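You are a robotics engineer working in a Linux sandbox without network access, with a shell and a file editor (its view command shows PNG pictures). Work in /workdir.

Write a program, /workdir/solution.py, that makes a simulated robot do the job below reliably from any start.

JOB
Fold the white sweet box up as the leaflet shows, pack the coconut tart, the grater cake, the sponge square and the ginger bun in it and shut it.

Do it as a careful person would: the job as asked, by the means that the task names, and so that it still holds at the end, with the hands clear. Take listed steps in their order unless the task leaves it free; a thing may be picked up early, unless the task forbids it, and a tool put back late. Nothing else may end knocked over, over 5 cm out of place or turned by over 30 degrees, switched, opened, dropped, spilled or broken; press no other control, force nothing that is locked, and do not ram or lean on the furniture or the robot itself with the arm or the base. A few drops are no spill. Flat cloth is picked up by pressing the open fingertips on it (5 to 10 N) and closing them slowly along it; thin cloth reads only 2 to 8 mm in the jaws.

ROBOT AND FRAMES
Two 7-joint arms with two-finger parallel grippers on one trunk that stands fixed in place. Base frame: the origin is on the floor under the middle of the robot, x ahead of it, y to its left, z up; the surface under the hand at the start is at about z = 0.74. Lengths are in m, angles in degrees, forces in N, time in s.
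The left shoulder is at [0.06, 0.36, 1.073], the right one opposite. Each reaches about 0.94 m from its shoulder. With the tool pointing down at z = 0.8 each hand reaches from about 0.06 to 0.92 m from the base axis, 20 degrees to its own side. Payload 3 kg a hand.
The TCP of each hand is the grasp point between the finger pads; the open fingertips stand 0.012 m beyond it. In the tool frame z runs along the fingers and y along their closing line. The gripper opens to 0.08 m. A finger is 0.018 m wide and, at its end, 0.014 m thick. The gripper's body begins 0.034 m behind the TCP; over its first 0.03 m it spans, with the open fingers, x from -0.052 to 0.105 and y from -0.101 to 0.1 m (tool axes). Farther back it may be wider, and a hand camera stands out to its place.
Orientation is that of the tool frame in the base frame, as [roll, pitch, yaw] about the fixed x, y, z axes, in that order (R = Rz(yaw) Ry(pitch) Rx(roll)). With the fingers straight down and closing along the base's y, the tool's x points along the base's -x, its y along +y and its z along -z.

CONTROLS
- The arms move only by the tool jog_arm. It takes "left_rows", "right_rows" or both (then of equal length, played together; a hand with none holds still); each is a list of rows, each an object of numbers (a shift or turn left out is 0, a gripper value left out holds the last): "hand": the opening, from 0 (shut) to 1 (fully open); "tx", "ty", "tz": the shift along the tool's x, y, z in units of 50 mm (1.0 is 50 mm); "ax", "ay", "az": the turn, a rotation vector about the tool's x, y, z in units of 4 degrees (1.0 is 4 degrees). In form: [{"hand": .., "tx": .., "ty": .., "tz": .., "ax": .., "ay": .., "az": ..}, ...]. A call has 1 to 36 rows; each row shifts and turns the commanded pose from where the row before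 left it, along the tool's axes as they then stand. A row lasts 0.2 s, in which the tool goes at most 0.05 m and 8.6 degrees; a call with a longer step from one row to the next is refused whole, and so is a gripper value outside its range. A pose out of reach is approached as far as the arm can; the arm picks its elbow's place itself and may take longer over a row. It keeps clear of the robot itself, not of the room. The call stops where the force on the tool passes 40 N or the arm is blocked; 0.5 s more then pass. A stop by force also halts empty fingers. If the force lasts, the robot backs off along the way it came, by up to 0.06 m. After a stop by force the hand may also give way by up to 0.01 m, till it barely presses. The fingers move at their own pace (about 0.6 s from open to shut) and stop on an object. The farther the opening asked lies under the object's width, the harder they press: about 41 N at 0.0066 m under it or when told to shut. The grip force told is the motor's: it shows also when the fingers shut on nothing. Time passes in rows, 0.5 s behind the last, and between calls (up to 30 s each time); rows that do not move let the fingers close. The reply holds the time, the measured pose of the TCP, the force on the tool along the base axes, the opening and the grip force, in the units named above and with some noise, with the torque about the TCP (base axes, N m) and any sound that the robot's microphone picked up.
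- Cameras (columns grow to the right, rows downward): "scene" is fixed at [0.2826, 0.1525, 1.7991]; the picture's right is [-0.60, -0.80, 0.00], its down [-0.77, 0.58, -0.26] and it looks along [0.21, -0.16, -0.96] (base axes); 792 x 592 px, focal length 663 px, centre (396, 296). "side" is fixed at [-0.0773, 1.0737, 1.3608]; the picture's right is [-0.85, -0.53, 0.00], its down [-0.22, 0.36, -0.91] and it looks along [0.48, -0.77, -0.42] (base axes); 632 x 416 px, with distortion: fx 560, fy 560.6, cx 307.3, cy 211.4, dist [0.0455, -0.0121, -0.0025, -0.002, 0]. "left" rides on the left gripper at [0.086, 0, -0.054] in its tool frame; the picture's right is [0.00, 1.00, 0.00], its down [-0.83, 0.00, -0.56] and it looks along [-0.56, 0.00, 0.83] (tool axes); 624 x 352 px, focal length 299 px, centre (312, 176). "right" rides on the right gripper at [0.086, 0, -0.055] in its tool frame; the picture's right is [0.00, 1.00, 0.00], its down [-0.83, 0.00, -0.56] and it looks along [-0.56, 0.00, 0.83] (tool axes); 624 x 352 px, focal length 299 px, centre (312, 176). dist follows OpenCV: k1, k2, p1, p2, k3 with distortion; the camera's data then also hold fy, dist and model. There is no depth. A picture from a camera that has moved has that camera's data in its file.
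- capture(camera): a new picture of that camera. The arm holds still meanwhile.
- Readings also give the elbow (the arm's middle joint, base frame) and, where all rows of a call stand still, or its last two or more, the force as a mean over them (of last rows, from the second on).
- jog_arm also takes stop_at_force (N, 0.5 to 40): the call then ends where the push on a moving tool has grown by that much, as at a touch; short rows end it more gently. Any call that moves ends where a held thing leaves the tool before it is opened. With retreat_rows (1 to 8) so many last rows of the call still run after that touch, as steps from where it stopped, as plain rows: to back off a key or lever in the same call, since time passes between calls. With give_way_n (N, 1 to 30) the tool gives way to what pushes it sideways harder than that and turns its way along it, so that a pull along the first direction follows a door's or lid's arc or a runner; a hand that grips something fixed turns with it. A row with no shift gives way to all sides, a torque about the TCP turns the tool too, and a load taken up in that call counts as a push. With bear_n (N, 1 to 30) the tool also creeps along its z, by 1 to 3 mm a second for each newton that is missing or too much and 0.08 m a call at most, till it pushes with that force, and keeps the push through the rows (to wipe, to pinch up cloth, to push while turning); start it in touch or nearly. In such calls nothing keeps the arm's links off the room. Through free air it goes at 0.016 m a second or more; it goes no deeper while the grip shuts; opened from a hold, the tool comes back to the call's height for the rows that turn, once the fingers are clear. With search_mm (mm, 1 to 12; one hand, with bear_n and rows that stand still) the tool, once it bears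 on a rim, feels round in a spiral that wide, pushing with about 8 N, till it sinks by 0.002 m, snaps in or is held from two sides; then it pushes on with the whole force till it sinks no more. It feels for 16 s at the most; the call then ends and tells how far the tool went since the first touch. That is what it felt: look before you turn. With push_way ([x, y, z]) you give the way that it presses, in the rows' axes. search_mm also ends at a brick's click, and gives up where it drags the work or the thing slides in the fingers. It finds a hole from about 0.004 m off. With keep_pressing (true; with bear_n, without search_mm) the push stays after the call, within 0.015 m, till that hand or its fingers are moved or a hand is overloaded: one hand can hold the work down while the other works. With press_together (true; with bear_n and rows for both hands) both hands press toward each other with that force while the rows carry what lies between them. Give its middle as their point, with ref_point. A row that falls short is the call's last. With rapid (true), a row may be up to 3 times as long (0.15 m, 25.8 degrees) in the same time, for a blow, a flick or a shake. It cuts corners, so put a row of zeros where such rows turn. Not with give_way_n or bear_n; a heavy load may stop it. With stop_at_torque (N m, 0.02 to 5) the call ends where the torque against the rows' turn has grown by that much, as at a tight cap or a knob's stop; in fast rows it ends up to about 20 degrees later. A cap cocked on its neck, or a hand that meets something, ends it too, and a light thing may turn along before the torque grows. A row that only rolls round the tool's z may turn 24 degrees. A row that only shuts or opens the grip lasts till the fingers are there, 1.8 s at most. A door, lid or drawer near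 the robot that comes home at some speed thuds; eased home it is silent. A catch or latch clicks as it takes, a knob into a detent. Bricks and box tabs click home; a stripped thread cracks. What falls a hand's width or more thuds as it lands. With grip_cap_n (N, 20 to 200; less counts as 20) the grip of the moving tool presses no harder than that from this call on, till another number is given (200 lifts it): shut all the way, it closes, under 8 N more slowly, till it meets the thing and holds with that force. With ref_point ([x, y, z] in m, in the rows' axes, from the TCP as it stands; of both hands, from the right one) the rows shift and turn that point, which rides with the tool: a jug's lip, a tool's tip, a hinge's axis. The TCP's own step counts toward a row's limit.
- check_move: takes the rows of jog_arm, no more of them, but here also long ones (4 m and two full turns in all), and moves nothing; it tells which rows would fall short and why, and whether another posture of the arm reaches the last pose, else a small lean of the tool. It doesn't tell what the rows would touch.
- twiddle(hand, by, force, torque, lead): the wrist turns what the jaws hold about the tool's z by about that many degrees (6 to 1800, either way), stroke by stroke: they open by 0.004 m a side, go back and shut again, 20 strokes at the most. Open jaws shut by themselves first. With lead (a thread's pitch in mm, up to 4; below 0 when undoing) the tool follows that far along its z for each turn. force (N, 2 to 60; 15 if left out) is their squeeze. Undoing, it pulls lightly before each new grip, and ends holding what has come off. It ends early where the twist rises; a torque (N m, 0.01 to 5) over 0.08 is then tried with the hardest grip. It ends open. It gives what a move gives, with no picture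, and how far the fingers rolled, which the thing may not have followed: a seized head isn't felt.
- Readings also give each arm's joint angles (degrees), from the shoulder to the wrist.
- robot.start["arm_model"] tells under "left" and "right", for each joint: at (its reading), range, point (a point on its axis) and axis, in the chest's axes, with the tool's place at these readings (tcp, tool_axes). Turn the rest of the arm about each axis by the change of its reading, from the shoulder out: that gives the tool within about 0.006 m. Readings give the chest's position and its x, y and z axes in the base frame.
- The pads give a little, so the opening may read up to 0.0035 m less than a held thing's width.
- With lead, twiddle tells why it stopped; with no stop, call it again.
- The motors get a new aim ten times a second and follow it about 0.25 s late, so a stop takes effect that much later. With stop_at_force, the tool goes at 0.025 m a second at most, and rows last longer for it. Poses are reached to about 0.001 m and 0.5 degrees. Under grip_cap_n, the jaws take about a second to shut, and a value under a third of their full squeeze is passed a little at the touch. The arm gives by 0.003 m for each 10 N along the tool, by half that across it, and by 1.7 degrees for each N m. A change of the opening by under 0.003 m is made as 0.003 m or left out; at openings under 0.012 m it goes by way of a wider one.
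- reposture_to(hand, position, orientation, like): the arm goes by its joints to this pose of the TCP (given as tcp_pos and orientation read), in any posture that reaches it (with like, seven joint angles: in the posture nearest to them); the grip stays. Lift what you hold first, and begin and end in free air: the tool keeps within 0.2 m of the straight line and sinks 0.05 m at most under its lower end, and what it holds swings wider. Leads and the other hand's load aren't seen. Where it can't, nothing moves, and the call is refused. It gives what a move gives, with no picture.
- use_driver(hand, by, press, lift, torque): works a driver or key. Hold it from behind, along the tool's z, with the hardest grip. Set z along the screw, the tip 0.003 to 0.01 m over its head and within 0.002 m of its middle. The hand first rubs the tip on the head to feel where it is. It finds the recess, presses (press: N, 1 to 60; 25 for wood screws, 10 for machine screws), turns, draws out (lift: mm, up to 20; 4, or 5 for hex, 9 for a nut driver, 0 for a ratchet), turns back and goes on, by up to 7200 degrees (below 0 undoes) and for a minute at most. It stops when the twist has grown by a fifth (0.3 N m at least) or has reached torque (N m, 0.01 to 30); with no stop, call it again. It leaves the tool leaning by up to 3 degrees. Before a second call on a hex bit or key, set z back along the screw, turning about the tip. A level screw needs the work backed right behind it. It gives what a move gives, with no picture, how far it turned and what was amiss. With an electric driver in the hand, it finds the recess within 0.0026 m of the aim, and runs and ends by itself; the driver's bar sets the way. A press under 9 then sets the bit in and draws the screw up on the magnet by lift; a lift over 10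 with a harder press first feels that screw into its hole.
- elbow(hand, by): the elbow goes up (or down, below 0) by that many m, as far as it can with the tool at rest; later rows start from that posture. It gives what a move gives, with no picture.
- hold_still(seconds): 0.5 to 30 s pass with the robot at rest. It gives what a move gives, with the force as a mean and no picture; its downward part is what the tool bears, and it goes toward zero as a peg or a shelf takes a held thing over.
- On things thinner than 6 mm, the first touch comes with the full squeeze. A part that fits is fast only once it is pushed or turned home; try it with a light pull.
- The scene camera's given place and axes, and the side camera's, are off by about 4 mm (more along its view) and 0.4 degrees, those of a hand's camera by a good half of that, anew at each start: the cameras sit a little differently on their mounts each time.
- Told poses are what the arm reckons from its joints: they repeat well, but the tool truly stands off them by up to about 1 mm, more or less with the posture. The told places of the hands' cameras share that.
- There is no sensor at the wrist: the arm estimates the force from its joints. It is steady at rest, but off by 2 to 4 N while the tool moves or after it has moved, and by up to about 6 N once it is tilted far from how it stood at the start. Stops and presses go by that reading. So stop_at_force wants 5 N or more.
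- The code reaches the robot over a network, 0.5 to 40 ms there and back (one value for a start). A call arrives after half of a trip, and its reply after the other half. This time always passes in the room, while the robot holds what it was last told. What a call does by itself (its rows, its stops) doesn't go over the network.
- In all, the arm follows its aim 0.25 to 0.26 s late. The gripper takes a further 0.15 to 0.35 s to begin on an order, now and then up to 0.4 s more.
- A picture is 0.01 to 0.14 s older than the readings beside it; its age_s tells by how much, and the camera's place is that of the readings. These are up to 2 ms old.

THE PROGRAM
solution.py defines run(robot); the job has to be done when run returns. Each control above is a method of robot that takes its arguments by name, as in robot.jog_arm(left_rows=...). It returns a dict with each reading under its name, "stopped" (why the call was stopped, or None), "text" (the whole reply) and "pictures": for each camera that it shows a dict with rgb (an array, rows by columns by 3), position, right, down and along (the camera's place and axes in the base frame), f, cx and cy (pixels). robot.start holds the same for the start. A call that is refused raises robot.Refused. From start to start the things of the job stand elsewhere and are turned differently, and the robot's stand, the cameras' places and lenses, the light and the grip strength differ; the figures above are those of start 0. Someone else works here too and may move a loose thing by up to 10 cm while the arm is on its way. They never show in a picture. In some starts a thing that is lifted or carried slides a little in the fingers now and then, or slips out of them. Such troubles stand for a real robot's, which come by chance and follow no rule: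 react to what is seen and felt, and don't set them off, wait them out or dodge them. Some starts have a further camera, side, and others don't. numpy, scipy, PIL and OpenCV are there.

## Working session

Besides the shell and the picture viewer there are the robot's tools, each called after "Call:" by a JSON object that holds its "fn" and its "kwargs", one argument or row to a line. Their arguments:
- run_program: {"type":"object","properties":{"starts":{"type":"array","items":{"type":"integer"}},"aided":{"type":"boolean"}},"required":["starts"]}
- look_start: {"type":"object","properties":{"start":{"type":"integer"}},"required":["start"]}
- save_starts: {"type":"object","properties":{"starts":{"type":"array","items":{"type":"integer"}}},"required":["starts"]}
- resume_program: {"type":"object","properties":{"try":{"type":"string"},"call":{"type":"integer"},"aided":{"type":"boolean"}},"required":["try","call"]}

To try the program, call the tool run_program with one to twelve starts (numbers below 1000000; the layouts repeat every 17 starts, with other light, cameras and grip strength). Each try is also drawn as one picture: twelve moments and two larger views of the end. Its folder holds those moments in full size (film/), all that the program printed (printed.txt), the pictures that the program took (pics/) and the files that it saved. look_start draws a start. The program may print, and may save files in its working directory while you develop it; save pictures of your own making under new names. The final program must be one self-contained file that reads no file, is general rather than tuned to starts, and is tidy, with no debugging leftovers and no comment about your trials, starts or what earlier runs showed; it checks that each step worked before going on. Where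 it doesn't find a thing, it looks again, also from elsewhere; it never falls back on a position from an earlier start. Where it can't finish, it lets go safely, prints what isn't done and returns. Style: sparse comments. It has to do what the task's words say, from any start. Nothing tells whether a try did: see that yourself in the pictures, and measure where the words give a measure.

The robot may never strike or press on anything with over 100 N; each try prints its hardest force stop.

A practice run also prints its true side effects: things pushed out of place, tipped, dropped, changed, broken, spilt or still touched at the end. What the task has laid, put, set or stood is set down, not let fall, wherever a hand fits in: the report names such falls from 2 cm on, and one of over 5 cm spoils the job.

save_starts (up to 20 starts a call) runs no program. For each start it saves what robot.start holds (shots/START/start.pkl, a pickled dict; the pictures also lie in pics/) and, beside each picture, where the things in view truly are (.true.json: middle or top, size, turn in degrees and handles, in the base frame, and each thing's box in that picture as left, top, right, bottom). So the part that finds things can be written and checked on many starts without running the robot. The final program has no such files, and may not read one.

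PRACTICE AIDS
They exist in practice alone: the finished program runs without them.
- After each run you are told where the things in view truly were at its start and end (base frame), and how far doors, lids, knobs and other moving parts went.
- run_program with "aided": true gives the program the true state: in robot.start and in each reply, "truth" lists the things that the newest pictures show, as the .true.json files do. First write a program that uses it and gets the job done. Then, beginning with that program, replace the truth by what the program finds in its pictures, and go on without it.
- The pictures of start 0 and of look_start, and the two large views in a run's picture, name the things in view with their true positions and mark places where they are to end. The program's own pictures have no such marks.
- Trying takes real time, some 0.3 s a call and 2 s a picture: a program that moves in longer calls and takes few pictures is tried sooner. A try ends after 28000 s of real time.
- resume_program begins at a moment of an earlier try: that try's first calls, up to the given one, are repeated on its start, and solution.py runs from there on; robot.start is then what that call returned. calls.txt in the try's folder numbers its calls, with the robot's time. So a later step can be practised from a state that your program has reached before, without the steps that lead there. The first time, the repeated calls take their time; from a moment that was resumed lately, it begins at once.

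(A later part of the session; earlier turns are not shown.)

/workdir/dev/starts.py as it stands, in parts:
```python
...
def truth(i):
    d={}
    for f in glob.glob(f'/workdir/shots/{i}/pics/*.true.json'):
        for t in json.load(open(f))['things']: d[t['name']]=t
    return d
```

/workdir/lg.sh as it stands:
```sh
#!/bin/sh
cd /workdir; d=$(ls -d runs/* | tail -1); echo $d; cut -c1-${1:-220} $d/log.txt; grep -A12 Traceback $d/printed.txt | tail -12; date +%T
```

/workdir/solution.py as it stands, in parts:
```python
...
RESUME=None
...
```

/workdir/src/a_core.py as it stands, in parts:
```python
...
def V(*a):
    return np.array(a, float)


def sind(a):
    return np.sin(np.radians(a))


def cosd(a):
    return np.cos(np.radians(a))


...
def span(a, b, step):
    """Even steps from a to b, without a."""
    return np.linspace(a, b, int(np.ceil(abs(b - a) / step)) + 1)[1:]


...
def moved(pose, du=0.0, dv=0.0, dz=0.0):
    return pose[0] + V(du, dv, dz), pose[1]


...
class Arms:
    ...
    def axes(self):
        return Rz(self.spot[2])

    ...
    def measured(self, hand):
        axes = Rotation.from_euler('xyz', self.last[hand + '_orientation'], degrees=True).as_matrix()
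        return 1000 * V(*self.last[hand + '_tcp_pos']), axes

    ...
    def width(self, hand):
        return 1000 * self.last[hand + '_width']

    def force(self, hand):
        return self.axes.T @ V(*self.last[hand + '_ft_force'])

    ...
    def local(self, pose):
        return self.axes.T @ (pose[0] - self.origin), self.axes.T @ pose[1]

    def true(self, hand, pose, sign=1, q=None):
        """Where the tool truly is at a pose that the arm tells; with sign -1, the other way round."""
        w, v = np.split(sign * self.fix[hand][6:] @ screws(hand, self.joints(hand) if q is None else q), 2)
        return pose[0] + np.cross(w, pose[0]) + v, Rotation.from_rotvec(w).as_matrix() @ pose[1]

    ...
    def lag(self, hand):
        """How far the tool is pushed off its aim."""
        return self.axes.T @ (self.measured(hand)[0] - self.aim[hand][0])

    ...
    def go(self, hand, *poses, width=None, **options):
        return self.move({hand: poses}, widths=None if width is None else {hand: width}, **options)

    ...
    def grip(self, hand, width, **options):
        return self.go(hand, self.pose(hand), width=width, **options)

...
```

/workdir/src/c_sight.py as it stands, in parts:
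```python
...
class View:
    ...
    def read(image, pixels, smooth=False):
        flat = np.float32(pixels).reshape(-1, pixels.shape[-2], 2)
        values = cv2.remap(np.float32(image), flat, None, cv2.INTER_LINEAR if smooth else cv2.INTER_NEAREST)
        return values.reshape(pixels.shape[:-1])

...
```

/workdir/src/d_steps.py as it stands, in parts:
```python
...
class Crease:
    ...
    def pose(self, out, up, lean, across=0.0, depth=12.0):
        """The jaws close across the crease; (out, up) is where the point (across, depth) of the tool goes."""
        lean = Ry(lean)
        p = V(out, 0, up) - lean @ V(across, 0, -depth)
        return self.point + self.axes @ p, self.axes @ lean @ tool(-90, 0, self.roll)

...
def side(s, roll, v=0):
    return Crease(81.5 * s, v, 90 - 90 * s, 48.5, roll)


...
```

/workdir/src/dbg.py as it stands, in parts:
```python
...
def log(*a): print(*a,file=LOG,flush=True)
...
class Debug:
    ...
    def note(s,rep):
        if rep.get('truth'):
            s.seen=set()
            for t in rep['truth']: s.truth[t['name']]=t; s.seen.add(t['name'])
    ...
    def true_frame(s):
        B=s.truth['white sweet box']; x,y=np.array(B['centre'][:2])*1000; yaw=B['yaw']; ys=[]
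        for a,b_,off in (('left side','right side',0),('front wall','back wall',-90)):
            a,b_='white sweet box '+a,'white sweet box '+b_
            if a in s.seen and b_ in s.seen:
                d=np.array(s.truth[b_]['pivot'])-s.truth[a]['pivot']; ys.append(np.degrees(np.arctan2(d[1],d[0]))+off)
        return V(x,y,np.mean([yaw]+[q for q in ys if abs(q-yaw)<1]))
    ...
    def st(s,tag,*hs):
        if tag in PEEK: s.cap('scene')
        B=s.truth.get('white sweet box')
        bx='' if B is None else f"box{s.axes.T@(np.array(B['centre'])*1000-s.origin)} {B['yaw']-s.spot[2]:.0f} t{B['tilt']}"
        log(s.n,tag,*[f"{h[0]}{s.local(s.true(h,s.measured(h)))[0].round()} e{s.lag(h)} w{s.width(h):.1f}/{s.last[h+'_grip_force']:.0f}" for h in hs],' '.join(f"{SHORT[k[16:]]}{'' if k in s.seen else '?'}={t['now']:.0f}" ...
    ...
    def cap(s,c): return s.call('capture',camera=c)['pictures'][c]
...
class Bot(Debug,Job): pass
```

```bash
cd /workdir; for s in 8 10 0; do echo "#### $s"; cut -c1-200 runs/093_start$s/log.txt | tail -42; done
```

```text
#### 8
0 == survey t=0
3 plan l 0 room 221
4 plan r 0 room 221
7 plan l (-80, 0) room 106
12 plan l (0, 0) room 107
17 plan l (80, 20) room 94
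22 plan r (-55, 0) room 64
28 plan r (0, 0) room 59
33 plan r (80, 0) room 64
38 == fold_side 1 t=56
38 nudge 0 30
38 plan l (0, 0) room 48
41 look ls d0 sh0.96 [595. 172.  26.] err[ 0.9 -0.5  0.1]  0.4s
45 nudged l[110.  65.  12.] e[ 0.7 -0.   0.4] w76.1/1  box[-29.7   2.8   2. ] -1 t0
48 look ls d4 sh0.96 [567. 161.  25.] err[ 0.7 -0.5 -0.1]  0.4s
48 plan r (-45, -45, 225, 25, 180) room 29
51 look rs d1 sh0.96 [567. 160.  25.] err[ 0.6 -1.1 -0. ]  0.4s
54 hold r[-48. -48.  17.] e[0.4 0.3 8.4] w70.0/0  box[-0.1  1.2  1. ] 0 t0
54 plan l 0 room 28
57 look lr d0 sh0.94 [567. 160.  25.] err[ 0.7 -0.8 -0.1]  0.3s
60 squeeze l[98. 27. 14.] e[4.4 1.8 1.6] w62.3/5  box[-1.2  1.5  1. ] 0 t0
62 stroke l[81. 25. 49.] e[-0.   0.1  0.6] w59.9/0  box[-0.8  2.4  1. ] 1 t0
66 look lr d2 sh0.94 [566. 160.  26.] err[ 1.2 -1.8  0.2] RS=0(0)~0.8 0.6s
69 squeeze l[98. 27. 14.] e[4.3 1.7 2. ] w62.5/5  box[-1.2  2.5  1. ] 0 t0
71 stroke l[81. 25. 49.] e[-0.2  0.3  0.6] w59.9/0  box[-0.3  2.1  1. ] 0 t0
75 look lr d1 sh0.94 [566. 160.  26.] err[ 0.5 -1.7  0. ] RS=0(0)~0.8 0.6s
78 squeeze l[98. 26. 15.] e[4.6 1.3 2. ] w62.3/5  box[-0.6  2.2  1. ] 0 t0
80 stroke l[81. 25. 49.] e[0.  0.2 0.4] w59.9/0  box[-0.6  2.2  1. ] 0 t0
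84 look lr d1 sh0.94 [565. 160.  26.] err[ 1.5 -1.8  0.1] RS=0(0)~0.8 0.5s
87 squeeze l[98. 27. 15.] e[4.6 1.6 2.3] w62.3/5  box[-0.5  2.2  1. ] 1 t0
89 stroke l[81. 26. 49.] e[-0.2  0.5  0.8] w59.9/0  box[-0.5  2.2  1. ] 1 t0
93 look lr d1 sh0.94 [565. 160.  27.] err[ 0.8 -1.7 -0.2] RS=0(0)~0.8 0.6s
93 TROUBLE the far side slips off the pad
93 halt l[106.  24.  80.] e[-0.3  0.3  1. ] w59.9/0 r[-48. -48.  17.] e[1.1 0.3 8.5] w70.0/0  box[0.  1.9 1. ] 0 t0
END t=128 pics 31
#### 10
219 look ls d1 sh0.96 [564. 201.   3.] err[-0.6 -0.5 -0.3]  0.3s
222 hold l[  1. 130.  16.] e[0.7 0.1 6.1] w69.9/1 LS?=86 LB=88 LF=-15 RS?=86 RB=88 RF=-11 box[0.7 0.5 2. ] 0 t0
222 == fold_ear 1 -1 t=313
222 plan r -90 room 60
225 look rl d1 sh0.84 [565. 201.   3.] err[-0.2 -0.9 -0.2]  0.3s
229 seize r[  93. -125.   39.] e[ 0.1 -0.1 -0.6] w2.6/34 LS?=86 LB=88 LF?=-15 RS=86 RB=88 RF=-12 box[-0.8  1.   2. ] -1 t0
231 ear r[ 43. -69.  42.] e[-0.9  0.6 -0.7] w2.6/34 LS?=86 LB=88 LF?=-15 RS=86 RB=88 RF=108 box[0.2 0.9 2. ] -1 t0
237 look rl d1 sh0.89 [566. 201.   2.] err[ 0.6 -0.9 -0.3] RF=61(60)~3.2 0.5s
237 == fold_ear -1 -1 t=332
237 plan r 90 room 50
240 look rl d1 sh0.93 [565. 201.   2.] err[-0.3 -1.1 -0.4]  0.3s
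244 seize r[ -97. -124.   38.] e[ 0.1 -0.2 -0.6] w2.6/34 LS=85 LB=88 LF=-17 RS?=86 RB=88 RF?=60 box[0.4 1.1 2. ] -0 t0
246 ear r[-43. -68.  43.] e[ 0.5  2.  -0. ] w2.6/34 LS=86 LB=88 LF=108 RS?=86 RB=88 RF=60 box[-0.6  1.1  2. ] -0 t0
252 look rl d1 sh0.91 [564. 201.   2.] err[ 0.2 -1.1 -0. ] LF=61(60)~3.2 0.6s
252 == raise_front t=352
252 plan r 0 room 46
255 look rl d1 sh0.88 [564. 200.   2.] err[ 0.2 -1.7  0.1]  0.3s
258 squeeze r[   1. -157.   15.] e[ 0.7 -5.4  2.1] w61.1/5 LS?=86 LB=88 LF=60 RS?=86 RB=88 RF=60 box[-0.2  1.7  2. ] -0 t0
260 stroke r[  -0. -128.   58.] e[-0.4  0.5 -0.2] w59.5/0 LS?=86 LB=88 LF=60 RS?=86 WT=4 RB=88 RF=60 box[-0.1  3.7  2. ] -0 t0
264 look rl d2 sh0.88 [565. 203.   2.] err[-0.3 -1.4 -0.1] WT=4(4)~2.3 0.5s
267 squeeze r[   1. -157.   14.] e[ 0.7 -5.4  1.7] w61.4/7 LS?=86 LB=88 LF=60 RS?=86 WT=5 RB=88 RF=60 box[0.4 1.4 2. ] -0 t0
269 stroke r[   0. -130.   59.] e[ 0.4 -1.   1.1] w60.3/2 LS?=86 LB=88 LF=60 FW=3 RS?=86 WT=46 RB=88 RF=60 IW=17 box[0.4 1.4 1. ] -0 t0
273 look rl d0 sh0.88 [565. 203.   2.] err[-0.4 -0.9 -0.1] WT=25(22)~2.3 0.4s
277 shut r[   0. -175.   34.] e[0.1 2.  5.6] w8.8/34 LS?=86 LB=88 LF=60 RS?=86 WT=24 RB=88 RF=60 IW=13 box[0.5 0.9 2. ] -0 t0
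279 flip r[  -0. -157.   54.] e[-0.3 -1.3  1.8] w2.1/34 LS?=86 LB=88 LF=60 FW=3 RS?=86 WT=47 RB=88 RF=60 IW=18 box[0.5 0.9 1. ] -0 t0
281 front up r[ -0. -79. 101.] e[-0.2 -1.2  0.7] w2.1/34 LS?=86 LB=88 LF=84 FW=75 RS?=86 WT=30 RB=88 RF=83 IW=6 box[0.5 0.9 2. ] -0 t0
287 look rl d0 sh0.92 [564. 203.   2.] err[-0.5 -0.7 -0. ] FW=38(39)~1.9 WT=26(25)~4.8 0.5s
287 plan r 0 room 59
290 look rl d1 sh0.93 [565. 203.   2.] err[-0.  -0.6  0.1]  0.3s
294 roll r[   0. -145.   95.] e[ 0.1 -0.   0.7] w52.0/0 LS?=86 LB=88 LF=75 FW=57 RS?=86 WT=38 RB=88 RF=75 IW=10 box[0.  0.6 1. ] -0 t0
296 roll r[   0. -116.   89.] e[0.2 0.5 2.3] w52.0/0 LS?=86 LB=88 LF=82 FW=70 RS?=86 WT=53 RB=88 RF=82 IW=15 box[0.  0.6 1. ] -0 t0
298 roll r[  0. -95.  77.] e[0.1 2.5 4.8] w52.3/1 LS?=86 LB=88 LF=102 FW=84 RS?=86 WT=60 RB=88 RF=102 IW=19 box[0.  0.6 1. ] -0 t0
300 roll r[ -0. -88.  64.] e[-0.   1.6  4.2] w52.3/0 LS=87 LB=88 LF=94 FW=89 RS?=86 WT=76 RB=88 RF=94 IW=20 box[0.  0.6 1. ] -0 t0
302 roll r[  0. -87.  54.] e[0.4 2.1 3.7] w52.3/0 LS=90 LB=88 LF=90 FW=89 RS?=86 WT=97 RB=88 RF=90 IW=21 box[0.  0.6 1. ] -0 t0
304 roll r[  0. -92.  47.] e[0.2 4.  4.3] w52.8/2 LS=90 LB=88 LF=90 FW=89 RS?=86 WT=98 RB=88 RF=90 IW=42 box[0.  0.6 1. ] -0 t0
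305 hooked r[ -0. -85.  46.] e[-0.4  1.7  2.5] w40.0/1 LS=90 LB=88 LF=90 FW=89 RS?=86 WT=97 RB=88 RF=90 IW=44 box[-0.  -0.4  1. ] -0 t0
306 hooked r[ -0. -81.  45.] e[-0.4  1.3  2.4] w30.2/0 LS=90 LB=88 LF=90 FW=88 RS?=86 WT=97 RB=88 RF=90 IW=45 box[-0.  -0.4  1. ] -0 t0
307 hooked r[ -0. -78.  45.] e[-0.2  1.5  2.4] w21.3/6 LS=90 LB=88 LF=90 FW=88 RS?=86 WT=97 RB=88 RF=90 IW=49 box[-0.  -0.4  1. ] -0 t0
312 pinched r[  2. -79.  45.] e[ 1.5  5.  18.6] w15.9/34 LS=90 LB=88 LF=90 FW=90 RS?=90 WT=97 RB=88 RF=90 IW=61 box[1.1 1.6 1. ] -0 t0
312 TROUBLE the card is not in the jaws
312 halt l[ -2. 135.  81.] e[-0.6  0.  -0.2] w69.7/0 r[  2. -79.  45.] e[ 1.5  5.  18.6] w15.9/34 LS=90 LB=88 LF=90 FW=90 RS?=90 WT=97 RB=88 RF=90 IW=61 box[1.1 1.6 1. ] -0 t0
END t=426 pics 88
#### 0
216 repost left [-21.1   1.5  21.7 141.1  10.3  37.7 -51.7] [-30.4   1.5  31.  141.2  10.1  37.7 -51.4]
219 look ls d2 sh0.97 [563. 235.   3.] err[ 0.4 -1.6 -0.1]  0.4s
222 hold l[ -0. 129.  17.] e[-0.2 -0.3  6.7] w69.5/0 RS?=86 LS?=86 RB=88 LB=89 RF=-11 LF=-17 box[-0.4  1.6  2. ] 0 t0
222 == fold_ear 1 -1 t=321
222 plan r -90 room 40
225 look rl d0 sh0.71 [563. 236.   3.] err[ 0.5 -1.3 -0.1]  0.3s
229 seize r[  93. -125.   39.] e[-0.1 -0.3 -0. ] w2.6/41 RS=86 LS?=86 RB=88 LB=89 RF=-11 LF?=-17 box[-0.4  1.3  2. ] 0 t0
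231 ear r[ 43. -70.  42.] e[-0.2  0.1 -0.1] w2.4/41 RS=86 LS?=86 RB=88 LB=89 RF=108 LF?=-17 box[-0.5  0.3  1. ] 0 t0
237 look rl d1 sh0.89 [564. 236.   3.] err[ 0.  -1.3 -0.3] RF=60(60)~3.2 0.5s
237 == fold_ear -1 -1 t=341
237 plan r 90 room 34
240 look rl d1 sh0.92 [564. 235.   2.] err[-0.4 -1.7 -0.3]  0.2s
244 seize r[ -96. -124.   39.] e[ 0.4 -0.4  0.3] w2.4/41 RS?=86 LS=86 RB=88 LB=89 RF?=60 LF=-17 box[0.4 1.7 1. ] 1 t0
246 ear r[-43. -67.  43.] e[0.7 2.6 0.8] w2.4/41 RS?=86 LS=86 RB=88 LB=89 RF=60 LF=108 box[-1.6  1.8  1. ] -0 t0
252 look rl d1 sh0.90 [563. 236.   2.] err[-0.1 -1.2 -0.1] LF=60(60)~4.4 0.5s
252 == raise_front t=362
252 plan r 180 room 31
255 look rl d0 sh0.89 [563. 235.   2.] err[-0.1 -1.6 -0.1]  0.3s
258 squeeze r[   1. -157.   14.] e[ 1.3 -5.3  1.7] w61.8/5 RS?=86 LS?=86 RB=88 LB=89 RF=60 LF=60 box[0.2 1.6 1. ] -0 t0
260 stroke r[   2. -131.   60.] e[ 1.8 -2.5  1.7] w61.2/2 RS?=86 LS?=86 RB=88 LB=89 WT=44 RF=60 LF=60 IW=15 box[0.3 3.6 1. ] -0 t0
264 look rl d2 sh0.90 [563. 237.   2.] err[ 0.3 -1.6  0. ] WT=19(20)~2.2 0.5s
268 shut r[  -0. -177.   31.] e[-0.2  0.9  7.6] w9.2/41 RS?=86 LS?=86 RB=88 LB=89 WT=21 RF=60 LF=60 IW=12 box[-0.2  1.6  2. ] -0 t0
270 flip r[   0. -157.   53.] e[ 0.1 -1.6  0.9] w2.0/41 RS?=86 LS?=86 RB=88 LB=89 FW=2 WT=48 RF=60 LF=60 IW=17 box[0.8 1.5 1. ] -0 t0
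272 front up r[ -0. -80. 101.] e[ 0.5 -1.8  0.4] w2.2/41 RS?=86 LS?=86 RB=88 LB=89 FW=73 WT=32 RF=83 LF=83 IW=6 box[0.8 1.5 2. ] -0 t0
278 look rl d1 sh0.91 [564. 237.   2.] err[ 0.2 -1.8 -0.4] FW=38(38)~1.8 WT=26(26)~4.6 0.6s
278 plan r 180 room 59
281 look rl d1 sh0.94 [564. 238.   3.] err[ 0.5 -1.2 -0.3]  0.3s
285 roll r[   1. -183.   85.] e[ 0.7  0.4 -0.1] w51.9/0 RS?=70 LS?=86 RB=88 LB=89 FW=38 WT=29 RF=63 LF=64 IW=6 box[-0.4  1.3  1. ] 0 t0
287 roll r[   0. -145.   94.] e[ 0.4 -0.1  0.1] w51.9/0 RS?=70 LS?=86 RB=88 LB=89 FW=57 WT=38 RF=75 LF=75 IW=9 box[-0.4  1.3  1. ] 0 t0
289 roll r[   0. -115.   88.] e[0.4 0.7 1.6] w51.9/0 RS?=70 LS?=86 RB=88 LB=89 FW=70 WT=54 RF=82 LF=81 IW=14 box[-0.4  1.3  1. ] 0 t0
291 roll r[  0. -95.  76.] e[0.4 2.3 4.6] w52.1/0 RS?=70 LS?=86 RB=88 LB=89 FW=83 WT=62 RF=102 LF=102 IW=18 box[-0.4  1.3  1. ] 0 t0
293 roll r[  0. -88.  63.] e[0.1 1.5 2.8] w51.9/0 RS?=70 LS=88 RB=88 LB=89 FW=88 WT=81 RF=93 LF=93 IW=18 box[-0.4  1.3  1. ] 0 t0
295 roll r[  1. -88.  55.] e[0.6 1.6 4.8] w51.9/0 RS?=70 LS=90 RB=88 LB=89 FW=89 WT=98 RF=90 LF=90 IW=19 box[-0.4  1.3  1. ] 0 t0
297 roll r[  0. -93.  47.] e[0.4 3.2 4.4] w52.6/2 RS?=70 LS=90 RB=88 LB=89 FW=89 WT=98 RF=90 LF=90 IW=45 box[-0.4  1.3  1. ] -1 t0
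298 hooked r[ -0. -85.  45.] e[-0.4  1.5  2.2] w39.6/0 RS?=70 LS=90 RB=88 LB=88 FW=88 WT=97 RF=90 LF=90 IW=46 box[-0.5  0.3  1. ] -1 t0
299 hooked r[ -0. -80.  45.] e[-0.3  1.7  2.1] w29.9/1 RS?=70 LS=90 RB=88 LB=88 FW=88 WT=96 RF=90 LF=90 IW=46 box[-0.5  0.3  1. ] -1 t0
300 hooked r[ -0. -78.  46.] e[-0.3  1.7  2.8] w22.4/2 RS?=70 LS=90 RB=88 LB=88 FW=88 WT=97 RF=90 LF=90 IW=48 box[-0.5  0.3  1. ] -1 t0
305 pinched r[  1. -83.  29.] e[0.6 0.4 2.8] w9.0/38 RS=90 LS?=90 RB=88 LB=88 FW=90 WT=71 RF=90 LF=90 IW=109 box[-1.4  0.3  2. ] 0 t0
310 LOOK FAILED sh0.48 [564. 238.   3.] err[ 0.5 15.8 -0.3] WT=80(68) IW=100(78)
310 TROUBLE the box does not look as it should
310 halt l[ -2. 134.  81.] e[-0.3 -0.2 -0.3] w69.5/0 r[ -0. -83. 118.] e[-0.2  0.1 -0.3] w29.3/1 BW=2 RS?=90 LS=90 RB=88 LB=88 FW=86 WT=68 RF=89 LID=2 LF=89 IW=78 box[ -1.2 -15.7  68. ] 0 t14
END t=429 pics 89
```

```bash
cd /workdir; grep -hE "squeeze |stroke " runs/08[5-9]*/log.txt runs/09*/log.txt | cut -c1-150 | head -90
```

```text
32 squeeze l[98. 26. 14.] e[4.7 1.5 1.4] w61.1/5  box[-0.7  2.1  1. ] 0 t0
34 stroke l[81. 24. 49.] e[-0.1 -0.6  0. ] w60.1/0 RS=5 box[-1.8  2.9  1. ] 0 t0
41 squeeze l[98. 25. 15.] e[4.1 0.5 2. ] w61.4/5 RS=8 box[-1.2  2.7  1. ] 0 t0
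43 stroke l[82. 25. 48.] e[ 0.8  0.1 -1. ] w60.4/2 RS=50 box[-2.3  3.6  2. ] 0 t0
50 squeeze l[98. 27. 14.] e[4.5 2.3 1.7] w61.1/5  box[-1.5  3.   1. ] 0 t0
52 stroke l[80. 25. 48.] e[-0.3  0.2 -0.3] w60.1/0  box[-1.5  3.   1. ] 0 t0
59 squeeze l[99. 27. 14.] e[5.2 1.5 1.5] w61.4/5  box[-0.5  2.5  1. ] 0 t0
61 stroke l[81. 25. 48.] e[-0.2  0.1 -0.3] w60.1/0 RS=8 box[-0.5  2.5  1. ] 0 t0
68 squeeze l[98. 26. 15.] e[4.7 1.3 2. ] w61.4/5 RS=9 box[-0.3  2.7  1. ] -0 t0
70 stroke l[82. 26. 47.] e[ 0.9  0.6 -1.6] w60.4/2 RS=53 box[-0.3  2.7  1. ] -0 t0
263 squeeze r[   1. -156.   14.] e[ 1.  -4.4  1.3] w61.7/6 RS?=83 RB=88 RF=60 LS?=84 LB=88 LF=60 box[0.3 2.4 2. ] -1 t0
265 stroke r[   1. -130.   60.] e[ 1.2 -1.6  1.9] w61.1/3 RS?=83 RB=88 RF=60 WT=44 IW=16 LS?=84 LB=88 LF=60 box[0.5 4.4 1. ] 0 t0
50 squeeze l[99. 27. 14.] e[5.1 2.1 1.7] w61.4/5  box[-0.8  1.2  1. ] 1 t0
52 stroke l[81. 26. 49.] e[0.  0.9 0.2] w60.1/0  box[-1.8  1.3  1. ] 1 t0
59 squeeze l[99. 27. 15.] e[5.  2.3 2. ] w61.6/6 RS=2 box[-0.8 -1.2  1. ] 1 t0
61 stroke l[84. 28. 50.] e[3.2 2.6 1. ] w60.7/3 RS=48 box[-1.8 -1.1  1. ] 1 t0
52 squeeze l[98. 26. 14.] e[4.4 0.7 1.5] w61.5/5  box[-2.   1.5  1. ] 1 t0
54 stroke l[81. 25. 49.] e[ 0.  -0.1  0.3] w60.0/0  box[-2.3  2.5  1. ] 1 t0
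61 squeeze l[98. 25. 14.] e[4.6 0.4 1.4] w61.8/5  box[-1.3  2.4  1. ] 0 t0
63 stroke l[80. 25. 49.] e[-0.6 -0.2  0.1] w60.0/0 RS=5 box[-1.6  3.4  1. ] 0 t0
70 squeeze l[98. 26. 14.] e[4.4 0.5 1.7] w61.5/5 RS=7 box[-0.9  3.3  1. ] 0 t0
72 stroke l[82. 25. 48.] e[ 1.3 -0.3 -0.3] w60.6/2 RS=50 box[-1.9  3.   1. ] 0 t0
290 squeeze r[   1. -158.   14.] e[ 0.6 -6.3  1.7] w61.2/6 RB=88 RS?=84 RF=60 LB=88 LS?=84 LF=60 box[0.1 1.  2. ] 1 t0
292 stroke r[   1. -131.   60.] e[ 0.9 -2.   2.3] w60.6/3 RB=88 RS?=84 RF=60 LB=88 LS?=84 WT=42 IW=20 LF=60 box[0.2 2.9 1. ] 1 t0
50 squeeze l[97. 27. 14.] e[3.6 1.7 1.6] w61.6/5  box[-2.5  1.6  1. ] 1 t0
52 stroke l[80. 25. 48.] e[-0.3 -0.1 -0.1] w60.1/0  box[-3.4  2.7  1. ] 1 t0
59 squeeze l[97. 27. 14.] e[3.3 2.  1.8] w61.6/6  box[-2.8  1.3  1. ] 0 t0
61 stroke l[80. 25. 49.] e[-0.5 -0.1  0. ] w60.1/0 RS=2 box[-2.7  2.3  1. ] 1 t0
68 squeeze l[98. 26. 15.] e[3.9 1.4 2.1] w61.6/5 RS=2 box[-1.4  0.5  1. ] 1 t0
70 stroke l[83. 27. 49.] e[1.9 1.7 0.8] w60.8/3 RS=48 box[-2.4  0.6  1. ] 1 t0
261 squeeze r[   1. -157.   14.] e[ 1.4 -5.6  1.5] w60.8/5 LS?=84 LB=88 LF=60 RS?=84 RB=88 RF=60 box[-1.1  2.   2. ] 0 t0
263 stroke r[   0. -129.   58.] e[ 0.3 -0.4 -0.4] w59.5/0 LS?=84 LB=88 LF=60 RS?=84 WT=4 RB=88 RF=60 box[-1.  4.  1.] 0 t0
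270 squeeze r[   1. -157.   14.] e[ 0.8 -5.3  1.5] w61.1/5 LS?=84 LB=88 LF=60 RS?=84 WT=4 RB=88 RF=60 box[-1.2  2.2  2. ] 1 t0
272 stroke r[   1. -130.   58.] e[ 0.9 -1.2 -0. ] w60.1/2 LS?=84 LB=88 LF=60 FW=3 RS?=84 WT=46 RB=88 RF=60 IW=15 box[-0.2  2.1  1. ] 1 t0
50 squeeze l[99. 26. 14.] e[5.3 0.5 1.4] w61.9/6  box[-0.4 -0.2  1. ] 0 t0
52 stroke l[81. 25. 48.] e[ 0.6  0.3 -0.3] w59.9/0 RS=6 box[-0.4 -0.2  1. ] 0 t0
59 squeeze l[99. 25. 14.] e[5.3 0.3 1.4] w61.7/5 RS=7 box[-0.6 -0.5  1. ] 0 t0
61 stroke l[82. 26. 48.] e[ 1.5  0.6 -1.1] w60.7/2 RS=51 box[-0.6 -0.5  1. ] 0 t0
248 squeeze r[   2. -157.   14.] e[ 1.9 -5.   1.6] w61.2/5 RS?=84 RF=60 RB=88 LF=60 LS?=84 LB=88 box[0.1 2.7 1. ] -0 t0
250 stroke r[   0. -128.   57.] e[ 0.2  0.3 -0.6] w59.6/0 RS?=84 RF=60 RB=88 LF=60 WT=4 LS?=84 LB=88 box[0.2 3.7 2. ] -0 t0
257 squeeze r[   1. -157.   14.] e[ 1.2 -5.4  1.6] w61.6/7 RS?=84 RF=60 RB=88 LF=60 WT=4 LS?=84 LB=88 box[-0.2  1.7  2. ] -0 t0
259 stroke r[   1. -130.   59.] e[ 1.3 -1.4  1.3] w60.1/2 RS?=84 RF=60 RB=88 LF=60 FW=4 WT=45 IW=15 LS?=84 LB=88 box[0.8 1.6 1. ] -0 t0
60 squeeze l[98. 26. 14.] e[4.4 1.  1.5] w61.4/5  box[-1.4  2.3  1. ] 1 t0
62 stroke l[80. 25. 49.] e[-0.3 -0.1  0.4] w60.1/0  box[-3.2  3.   1. ] 1 t0
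69 squeeze l[98. 26. 14.] e[4.7 1.1 1.8] w61.2/4  box[-1.6  3.1  1. ] 1 t0
71 stroke l[83. 27. 48.] e[ 2.6  2.2 -0.1] w60.8/2 RS=46 box[-2.5  3.5  1. ] 1 t0
258 squeeze r[   1. -157.   13.] e[ 1.1 -5.6  0.2] w60.8/5 RS?=84 RF=60 LS?=84 LF=60 LB=88 RB=88 box[-1.9  4.6  2. ] -0 t0
260 stroke r[   1. -130.   59.] e[ 1.3 -1.8  0.8] w60.1/2 FW=2 WT=44 RS?=84 RF=60 IW=14 LS?=84 LF=59 LB=88 RB=88 box[-1.8  6.6  1. ] 1 t0
60 squeeze l[98. 27. 14.] e[4.  1.6 1.5] w62.6/6  box[-1.3  1.5  1. ] -0 t0
62 stroke l[80. 26. 48.] e[-0.4  0.5 -0.1] w59.9/0 RS=2 box[-1.3  1.5  1. ] 1 t0
69 squeeze l[99. 26. 14.] e[4.8 0.6 1.6] w62.3/5 RS=2 box[-0.9  1.6  1. ] 0 t0
71 stroke l[84. 27. 49.] e[3.  1.8 0. ] w61.4/3 RS=47 box[-1.8  2.1  1. ] 0 t0
50 squeeze l[98. 27. 15.] e[4.7 1.5 2.1] w61.6/6  box[-1.   2.2  1. ] 1 t0
52 stroke l[81. 25. 49.] e[-0.2  0.2  0.7] w60.1/0  box[-1.9  3.3  1. ] 1 t0
59 squeeze l[98. 27. 14.] e[4.8 1.7 1.9] w61.4/6  box[-0.9  4.2  1. ] 1 t0
61 stroke l[81. 26. 49.] e[-0.1  0.6  0.6] w60.1/0 RS=4 box[-0.9  4.2  1. ] 1 t0
68 squeeze l[99. 26. 15.] e[5.2 0.5 2.4] w61.4/6 RS=4 box[-1.   3.2  1. ] 1 t0
70 stroke l[83. 25. 49.] e[2.4 0.5 0.8] w60.5/2 RS=50 box[-1.   3.2  1. ] 1 t0
258 squeeze r[   1. -157.   14.] e[ 1.3 -5.3  1.7] w61.8/5 RS?=86 LS?=86 RB=88 LB=89 RF=60 LF=60 box[0.2 1.6 1. ] -0 t0
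260 stroke r[   2. -131.   60.] e[ 1.8 -2.5  1.7] w61.2/2 RS?=86 LS?=86 RB=88 LB=89 WT=44 RF=60 LF=60 IW=15 box[0.3 3.6 1. ] -0 t0
50 squeeze l[97. 27. 14.] e[3.5 2.2 1.2] w61.6/5  box[-1.8  0.7  1. ] 1 t0
52 stroke l[81. 25. 49.] e[-0.2  0.3 -0.1] w60.1/0  box[-1.7  1.7  1. ] 1 t0
59 squeeze l[98. 26. 14.] e[4.1 1.5 1.8] w61.6/6  box[-2.   1.9  1. ] 0 t0
61 stroke l[81. 25. 49.] e[-0.  -0.5  0.1] w60.1/0 RS=5 box[-1.   1.8  1. ] 0 t0
68 squeeze l[97. 26. 15.] e[3.3 0.7 2.8] w61.4/5 RS=8 box[-1.2  2.8  1. ] 0 t0
70 stroke l[81. 25. 48.] e[ 0.3 -0.1 -0.2] w60.6/2 RS=51 box[-1.2  2.8  2. ] 0 t0
258 squeeze r[   1. -157.   15.] e[ 0.7 -5.4  2.1] w61.1/5 LS?=86 LB=88 LF=60 RS?=86 RB=88 RF=60 box[-0.2  1.7  2. ] -0 t0
260 stroke r[  -0. -128.   58.] e[-0.4  0.5 -0.2] w59.5/0 LS?=86 LB=88 LF=60 RS?=86 WT=4 RB=88 RF=60 box[-0.1  3.7  2. ] -0 t0
267 squeeze r[   1. -157.   14.] e[ 0.7 -5.4  1.7] w61.4/7 LS?=86 LB=88 LF=60 RS?=86 WT=5 RB=88 RF=60 box[0.4 1.4 2. ] -0 t0
269 stroke r[   0. -130.   59.] e[ 0.4 -1.   1.1] w60.3/2 LS?=86 LB=88 LF=60 FW=3 RS?=86 WT=46 RB=88 RF=60 IW=17 box[0.4 1.4 1. ] -0 t0
60 squeeze l[98. 27. 14.] e[4.6 2.1 1.5] w61.5/6  box[-1.3  0.6  1. ] 1 t0
62 stroke l[80. 25. 49.] e[-0.2 -0.1  0.6] w60.1/0 RS=7 box[-1.3  0.6  1. ] 1 t0
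69 squeeze l[98. 27. 15.] e[4.  1.5 2.1] w61.4/5 RS=8 box[-1.  1.  1.] 0 t0
71 stroke l[81. 26. 48.] e[ 0.5  1.1 -1. ] w60.5/1 RS=52 box[-1.  1.  2.] 0 t0
258 squeeze r[   1. -157.   15.] e[ 0.8 -5.3  2.3] w60.8/5 RS?=86 RF=60 LS?=85 LF=60 LB=88 RB=89 box[-0.6  1.3  2. ] 0 t0
260 stroke r[   0. -131.   60.] e[ 0.9 -2.2  2.6] w60.5/3 WT=44 RS?=86 RF=60 IW=16 LS?=85 LF=60 LB=88 RB=89 box[0.5 3.3 1. ] 0 t0
60 squeeze l[98. 27. 14.] e[4.4 1.8 1.6] w62.3/5  box[-1.2  1.5  1. ] 0 t0
62 stroke l[81. 25. 49.] e[-0.   0.1  0.6] w59.9/0  box[-0.8  2.4  1. ] 1 t0
69 squeeze l[98. 27. 14.] e[4.3 1.7 2. ] w62.5/5  box[-1.2  2.5  1. ] 0 t0
71 stroke l[81. 25. 49.] e[-0.2  0.3  0.6] w59.9/0  box[-0.3  2.1  1. ] 0 t0
78 squeeze l[98. 26. 15.] e[4.6 1.3 2. ] w62.3/5  box[-0.6  2.2  1. ] 0 t0
80 stroke l[81. 25. 49.] e[0.  0.2 0.4] w59.9/0  box[-0.6  2.2  1. ] 0 t0
87 squeeze l[98. 27. 15.] e[4.6 1.6 2.3] w62.3/5  box[-0.5  2.2  1. ] 1 t0
89 stroke l[81. 26. 49.] e[-0.2  0.5  0.8] w59.9/0  box[-0.5  2.2  1. ] 1 t0
```

```bash
cd /workdir; cat > src/t_x.py <<'EOF'
def run(robot):
    b=Bot(robot); b.note(robot.start)
    import base64
    n,blob=RESUME; st,*_=pickle.loads(base64.b64decode(blob)); b.n=n
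    for k,v in st.items(): setattr(b,k,v)
    b.cap('scene'); b.spot=b.true_frame()
    exp(b)
def RS(b,k='right side'): return b.truth['white sweet box '+k]['now']
def exp(b):
    h='left'; c=side(1,0,25)
    def pad(a,sq,lean=3,dz=-2.5): return c.pose(c.length*cosd(a)+1.5*sind(a)-sq,c.length*sind(a)+dz,lean,30)
    def show(tag):
        p,R=b.local(b.true(h,b.measured(h))); tip=p+R@V(0,0,12)
        tips=[tip+s*R[:,1]*b.width(h)/2 for s in (1,-1)]; tip=max(tips,key=lambda t:t[0])
        B=b.truth['white sweet box']
        log(tag,'tip',tip,'lean%.1f'%np.degrees(np.arcsin(-R[0,2])),'e',b.lag(h),'F',b.force(h),'w%.1f'%b.width(h),'RS',RS(b),'z%.1f'%(48.5*sind(RS(b))),b.axes.T@(np.array(B['centre'])*1000-b.origin))
    b.grip(h,60)
    b.go(h,moved(pad(0,-5),dz=5)); show('above')
    b.go(h,pad(0,-5),step=3); show('down')
    b.go(h,pad(0,7),step=3); show('sq')
    for a in (1.5,3,4.5,6,8,10,13,16):
        b.go(h,pad(a,7),step=5); show(a)
EOF
cat > x.sh <<'EOF'
#!/bin/sh
# x.sh pkl n: build the experiment t_x on a saved state
cd /workdir/src; cat a_core.py b_box.py c_sight.py d_steps.py dbg.py t_x.py > ../solution.py; cd ..
python - "$@" <<'PY'
import sys,base64
d,n=sys.argv[1:3]
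open('/workdir/solution.py','a').write(f"\nRESUME=({n},{base64.b64encode(open(d,'rb').read())!r})\n")
PY
EOF
chmod +x x.sh; ls runs/093_start8 | head -50 | tr '\n' ' '; ./x.sh runs/093_start8/look57.pkl 57
```

```text
calls.txt film film.png log.txt look41.pkl look48.pkl look51.pkl look57.pkl look66.pkl look75.pkl look84.pkl look93.pkl pics printed.txt solution.py state0.pkl state38.pkl v11.pkl v14.pkl v16.pkl v19.pkl v21.pkl v25.pkl v27.pkl v3.pkl v30.pkl v32.pkl v35.pkl v37.pkl v40.pkl v41.pkl v47.pkl v48.pkl v50.pkl v51.pkl v56.pkl v57.pkl v6.pkl v65.pkl v66.pkl v7.pkl v74.pkl v75.pkl v83.pkl v84.pkl v9.pkl v92.pkl v93.pkl 
```

Call:
{"fn": "resume_program", "kwargs": {
  "try": "093_start8",
  "call": 57,
  "aided": true
}}

```text
start 8: the program ran to its end; ended at 90 s after 13 calls; force stops 0; side effects: sweet box is still touched; sweet box right side is still touched; sweet box left side is still touched; picture: runs/094_start8/film.png
truly, at the start (base frame, m): white sweet box middle [0.594, 0.172, 0.741], turned 26.0 degrees; coconut tart middle [0.608, -0.134, 0.762], turned -78.0 degrees; white sweet box inside top [0.594, 0.174, 0.743], turned 26.0 degrees; grater cake middle [0.688, -0.117, 0.762], turned -74.0 degrees; sponge square middle [0.768, -0.1, 0.762], turned -83.0 degrees; ginger bun middle [0.848, -0.082, 0.762], turned -78.0 degrees; white sweet box right back ear middle [0.641, 0.318, 0.741], turned to 0.0 degrees (shut 90.0, open 0.0); white sweet box back wall middle [0.545, 0.272, 0.741], turned to -0.0 degrees (shut 90.0, open 0.0); white sweet box right lid wing middle [0.583, 0.412, 0.741], turned to 0.0 degrees (shut 90.0, open 0.0); white sweet box lid middle [0.498, 0.367, 0.741], turned to 0.0 degrees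 (shut 90.0, open 0.0); white sweet box right side middle [0.69, 0.219, 0.741], turned to -0.0 degrees (shut 90.0, open 0.0); white sweet box left back ear middle [0.45, 0.225, 0.741], turned to 0.0 degrees (shut 90.0, open 0.0); cooling board middle [0.728, -0.108, 0.746], turned -78.0 degrees; white sweet box left lid wing middle [0.411, 0.328, 0.741], turned to 0.0 degrees (shut 90.0, open 0.0); white sweet box left side middle [0.499, 0.125, 0.741], turned to 0.0 degrees (shut 90.0, open 0.0); white sweet box lid flap middle [0.454, 0.458, 0.741], turned to 0.0 degrees (shut 90.0, open 0.0)
truly, at the end (base frame, m): white sweet box middle [0.565, 0.161, 0.742], turned 25.0 degrees; coconut tart middle [0.608, -0.134, 0.762], turned -78.0 degrees; white sweet box inside top [0.564, 0.162, 0.743], turned 25.0 degrees; grater cake middle [0.688, -0.117, 0.762], turned -74.0 degrees; sponge square middle [0.768, -0.1, 0.762], turned -83.0 degrees; ginger bun middle [0.848, -0.082, 0.762], turned -78.0 degrees; white sweet box right side middle [0.66, 0.206, 0.747], turned to 12.6 degrees (shut 90.0, open 0.0); white sweet box left side middle [0.469, 0.115, 0.742], turned to 0.1 degrees (shut 90.0, open 0.0); white sweet box front wall middle [0.612, 0.06, 0.742], turned to 0.0 degrees (shut 90.0, open 0.0); white sweet box right back ear middle [0.612, 0.306, 0.747], turned to 0.0 degrees (shut 90.0, open 0.0); white sweet box left front ear middle [0.517, 0.014, 0.742], turned to 0.0 degrees (shut 90.0, open 0.0); white sweet box wall top middle [0.624, 0.035, 0.742], turned to -0.0 degrees (shut 90.0, open 0.0); white sweet box inner wall middle [0.636, 0.01, 0.742], turned to -0.0 degrees (shut 90.0, open 0.0); white sweet box back wall middle [0.517, 0.261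, 0.742], turned to 0.0 degrees (shut 90.0, open 0.0); white sweet box right front ear middle [0.708, 0.105, 0.747], turned to 0.0 degrees (shut 90.0, open 0.0); white sweet box left back ear middle [0.421, 0.215, 0.742], turned to 0.0 degrees (shut 90.0, open 0.0)
truly, parts that move: white sweet box right back ear turns from 90 (shut) to 0 (open) degrees: 0 at the start, 0 to 0 on the way, 0 at the end; white sweet box back wall turns from 90 (shut) to 0 (open) degrees: -0 at the start, -0 to -0 on the way, 0 at the end; white sweet box right lid wing turns from 90 (shut) to 0 (open) degrees: 0 at the start, 0 to 0 on the way, 0 at the end; white sweet box lid turns from 90 (shut) to 0 (open) degrees: 0 at the start, 0 to 0 on the way, 0 at the end; white sweet box right side turns from 90 (shut) to 0 (open) degrees: -0 at the start, -0 to 12.6 on the way, 12.6 at the end; white sweet box left back ear turns from 90 (shut) to 0 (open) degrees: 0 at the start, 0 to 0 on the way, 0 at the end; white sweet box left lid wing turns from 90 (shut) to 0 (open) degrees: 0 at the start, 0 to 0 on the way, 0 at the end; white sweet box left side turns from 90 (shut) to 0 (open) degrees: 0 at the start, 0 to 0.1 on the way, 0.1 at the end
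```

```bash
cd /workdir; ./lg.sh
```

```text
runs/094_start8
above tip [135.1  24.7   4.4] lean3.1 e [ 0.  -0.2  0.5] F [ 0.9  1.7 -1.7] w59.9 RS 0.0 z0.0 [0. 0. 1.]
down tip [135.4  24.9   1. ] lean2.8 e [ 0.5 -0.1  1.9] F [-0.6  4.2  1.5] w59.8 RS 0.0 z0.0 [0. 0. 1.]
sq tip [129.1  26.9   1. ] lean2.4 e [4.7 1.8 1.8] F [11.7  2.1 -0.9] w62.5 RS -0.0 z-0.0 [-0.9  0.4  1. ]
1.5 tip [128.8  27.    1. ] lean2.6 e [4.4 2.  0.6] F [12.   2.2 -1.8] w62.5 RS 0.0 z0.0 [-0.9  0.4  1. ]
3 tip [128.5  27.5   1.5] lean2.6 e [ 4.2  2.4 -0.1] F [11.8  3.3 -3.2] w62.5 RS 1.1 z0.9 [-0.9  0.4  1. ]
4.5 tip [128.3  27.5   4.1] lean2.7 e [4.1 2.4 1.2] F [ 9.8  4.1 -3.6] w62.3 RS 3.3 z2.8 [-0.9  0.4  1. ]
6 tip [128.2  27.4   4.3] lean2.7 e [4.3 2.3 0.1] F [ 9.1  3.9 -3.4] w61.9 RS 3.6 z3.0 [-0.9  0.4  1. ]
8 tip [128.1  27.1   6.1] lean2.8 e [4.4 2.  0.3] F [10.3  4.1 -4.7] w61.9 RS 5.8 z4.9 [-0.9  0.4  1. ]
10 tip [127.7  27.8   7.9] lean2.7 e [3.9 2.8 0.4] F [10.4  3.2 -2.9] w62.3 RS 7.9 z6.7 [-0.9  0.4  2. ]
13 tip [127.3  27.3   9.9] lean2.7 e [ 4.   2.3 -0.1] F [11.5  2.8 -1.5] w62.3 RS 10.5 z8.8 [-0.9  0.4  2. ]
16 tip [127.   27.3  11.6] lean2.8 e [ 4.2  2.2 -0.8] F [12.3  2.9 -3.8] w62.5 RS 12.6 z10.6 [-0.9  0.4  2. ]
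11:38:15
```

```bash
cd /workdir; python - <<'EOF'
s=open('src/t_x.py').read()
i=s.index("    for a in (1.5")
s=s[:i]+"""    b.go(h,*[pad(a,7) for a in span(0,12,1.25)],*[pad(a,np.interp(a,(25,45),(7,5))) for a in span(12,48,2.5)],step=5); show('end')
"""
open('src/t_x.py','w').write(s)
EOF
./x.sh runs/093_start8/look57.pkl 57
```

```text
(no output)
```

Call:
{"fn": "resume_program", "kwargs": {
  "try": "093_start8",
  "call": 57,
  "aided": true
}}

```text
start 8: the program ran to its end; ended at 89 s after 6 calls; force stops 0; side effects: sweet box is still touched; sweet box left side is still touched; picture: runs/095_start8/film.png
truly, at the start (base frame, m): white sweet box middle [0.594, 0.172, 0.741], turned 26.0 degrees; coconut tart middle [0.608, -0.134, 0.762], turned -78.0 degrees; white sweet box inside top [0.594, 0.174, 0.743], turned 26.0 degrees; grater cake middle [0.688, -0.117, 0.762], turned -74.0 degrees; sponge square middle [0.768, -0.1, 0.762], turned -83.0 degrees; ginger bun middle [0.848, -0.082, 0.762], turned -78.0 degrees; white sweet box right back ear middle [0.641, 0.318, 0.741], turned to 0.0 degrees (shut 90.0, open 0.0); white sweet box back wall middle [0.545, 0.272, 0.741], turned to -0.0 degrees (shut 90.0, open 0.0); white sweet box right lid wing middle [0.583, 0.412, 0.741], turned to 0.0 degrees (shut 90.0, open 0.0); white sweet box lid middle [0.498, 0.367, 0.741], turned to 0.0 degrees (shut 90.0, open 0.0); white sweet box right side middle [0.69, 0.219, 0.741], turned to -0.0 degrees (shut 90.0, open 0.0); white sweet box left back ear middle [0.45, 0.225, 0.741], turned to 0.0 degrees (shut 90.0, open 0.0); cooling board middle [0.728, -0.108, 0.746], turned -78.0 degrees; white sweet box left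 lid wing middle [0.411, 0.328, 0.741], turned to 0.0 degrees (shut 90.0, open 0.0); white sweet box left side middle [0.499, 0.125, 0.741], turned to 0.0 degrees (shut 90.0, open 0.0); white sweet box lid flap middle [0.454, 0.458, 0.741], turned to 0.0 degrees (shut 90.0, open 0.0)
truly, at the end (base frame, m): white sweet box middle [0.565, 0.161, 0.741], turned 25.0 degrees; coconut tart middle [0.608, -0.134, 0.762], turned -78.0 degrees; white sweet box inside top [0.564, 0.163, 0.743], turned 25.0 degrees; grater cake middle [0.688, -0.117, 0.762], turned -74.0 degrees; sponge square middle [0.768, -0.1, 0.762], turned -83.0 degrees; ginger bun middle [0.848, -0.082, 0.762], turned -78.0 degrees; white sweet box right side middle [0.661, 0.207, 0.741], turned to -0.0 degrees (shut 90.0, open 0.0); white sweet box left side middle [0.469, 0.116, 0.742], turned to 0.1 degrees (shut 90.0, open 0.0); white sweet box front wall middle [0.613, 0.061, 0.742], turned to 0.0 degrees (shut 90.0, open 0.0); white sweet box left front ear middle [0.518, 0.014, 0.742], turned to 0.0 degrees (shut 90.0, open 0.0); white sweet box right back ear middle [0.613, 0.307, 0.742], turned to 0.0 degrees (shut 90.0, open 0.0); white sweet box wall top middle [0.625, 0.036, 0.742], turned to -0.0 degrees (shut 90.0, open 0.0); white sweet box inner wall middle [0.637, 0.011, 0.742], turned to -0.0 degrees (shut 90.0, open 0.0); white sweet box back wall middle [0.518, 0.262, 0.741], turned to 0.0 degrees (shut 90.0, open 0.0); white sweet box right front ear middle [0.709, 0.105, 0.742], turned to 0.0 degrees (shut 90.0, open 0.0); white sweet box left back ear middle [0.422, 0.216, 0.742], turned to 0.0 degrees (shut 90.0, open 0.0)
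truly, parts that move: white sweet box right back ear turns from 90 (shut) to 0 (open) degrees: 0 at the start, 0 to 0 on the way, 0 at the end; white sweet box back wall turns from 90 (shut) to 0 (open) degrees: -0 at the start, -0 to -0 on the way, 0 at the end; white sweet box right lid wing turns from 90 (shut) to 0 (open) degrees: 0 at the start, 0 to 0 on the way, 0 at the end; white sweet box lid turns from 90 (shut) to 0 (open) degrees: 0 at the start, 0 to 0 on the way, 0 at the end; white sweet box right side turns from 90 (shut) to 0 (open) degrees: -0 at the start, -0 to -0 on the way, -0 at the end; white sweet box left back ear turns from 90 (shut) to 0 (open) degrees: 0 at the start, 0 to 0 on the way, 0 at the end; white sweet box left lid wing turns from 90 (shut) to 0 (open) degrees: 0 at the start, 0 to 0 on the way, 0 at the end; white sweet box left side turns from 90 (shut) to 0 (open) degrees: 0 at the start, 0 to 0.1 on the way, 0.1 at the end
```

```bash
cd /workdir; ./lg.sh
```

```text
runs/095_start8
above tip [135.6  25.1   4.7] lean3.1 e [0.6 0.2 0.8] F [ 0.4  2.1 -2. ] w59.9 RS 0.0 z0.0 [0. 0. 1.]
down tip [135.3  24.9   1.1] lean2.8 e [ 0.4 -0.1  2. ] F [-1.   2.   2.1] w59.8 RS 0.0 z0.0 [0. 0. 1.]
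sq tip [129.5  26.2   1.1] lean2.5 e [5.2 1.3 1.9] F [12.8  1.6 -0.9] w62.3 RS -0.0 z-0.0 [0. 0. 1.]
end tip [110.2  25.   35.9] lean3.0 e [0.3 0.2 0.9] F [ 2.8  0.6 -2.6] w59.9 RS -0.0 z-0.0 [-0.9  0.4  1. ]
11:39:03
```

```bash
cd /workdir; python - <<'EOF'
s=open('src/t_x.py').read()
i=s.index("    b.grip(h,60)")
s=s[:i]+"""    b.grip(h,60)
    def one(sq,lean,dz,rate):
        b.go(h,moved(pad(0,-5,lean),dz=6))
        b.go(h,pad(0,-5,lean,dz),pad(0,sq,lean,dz),step=3); e=b.lag(h); r0=RS(b)
        b.go(h,*[pad(a,sq,lean,dz) for a in span(0,4+(-dz-0.5)*1.18,rate)],step=5); r=RS(b)
        b.go(h,pad(2,sq,lean),pad(2,-5,lean),step=3)
        return f'{r0:.1f}>{r:.1f}(e{e[0]:.1f})'
    for v in [(7,3,-2.5,4),(4,3,-2.5,4),(7,0,-2.5,4),(4,0,-2.5,4),(7,-3,-2.5,4),(4,-3,-2.5,4),(7,6,-2.5,4),(10,3,-2.5,4),(7,3,-5,4),(7,3,-1,4),(7,3,-2.5,1)]:
        b.cap('scene'); b.spot=b.true_frame()
        log(v,*[one(*v) for _ in range(4)])
"""
open('src/t_x.py','w').write(s)
EOF
./x.sh runs/093_start8/look57.pkl 57
```

```text
(no output)
```

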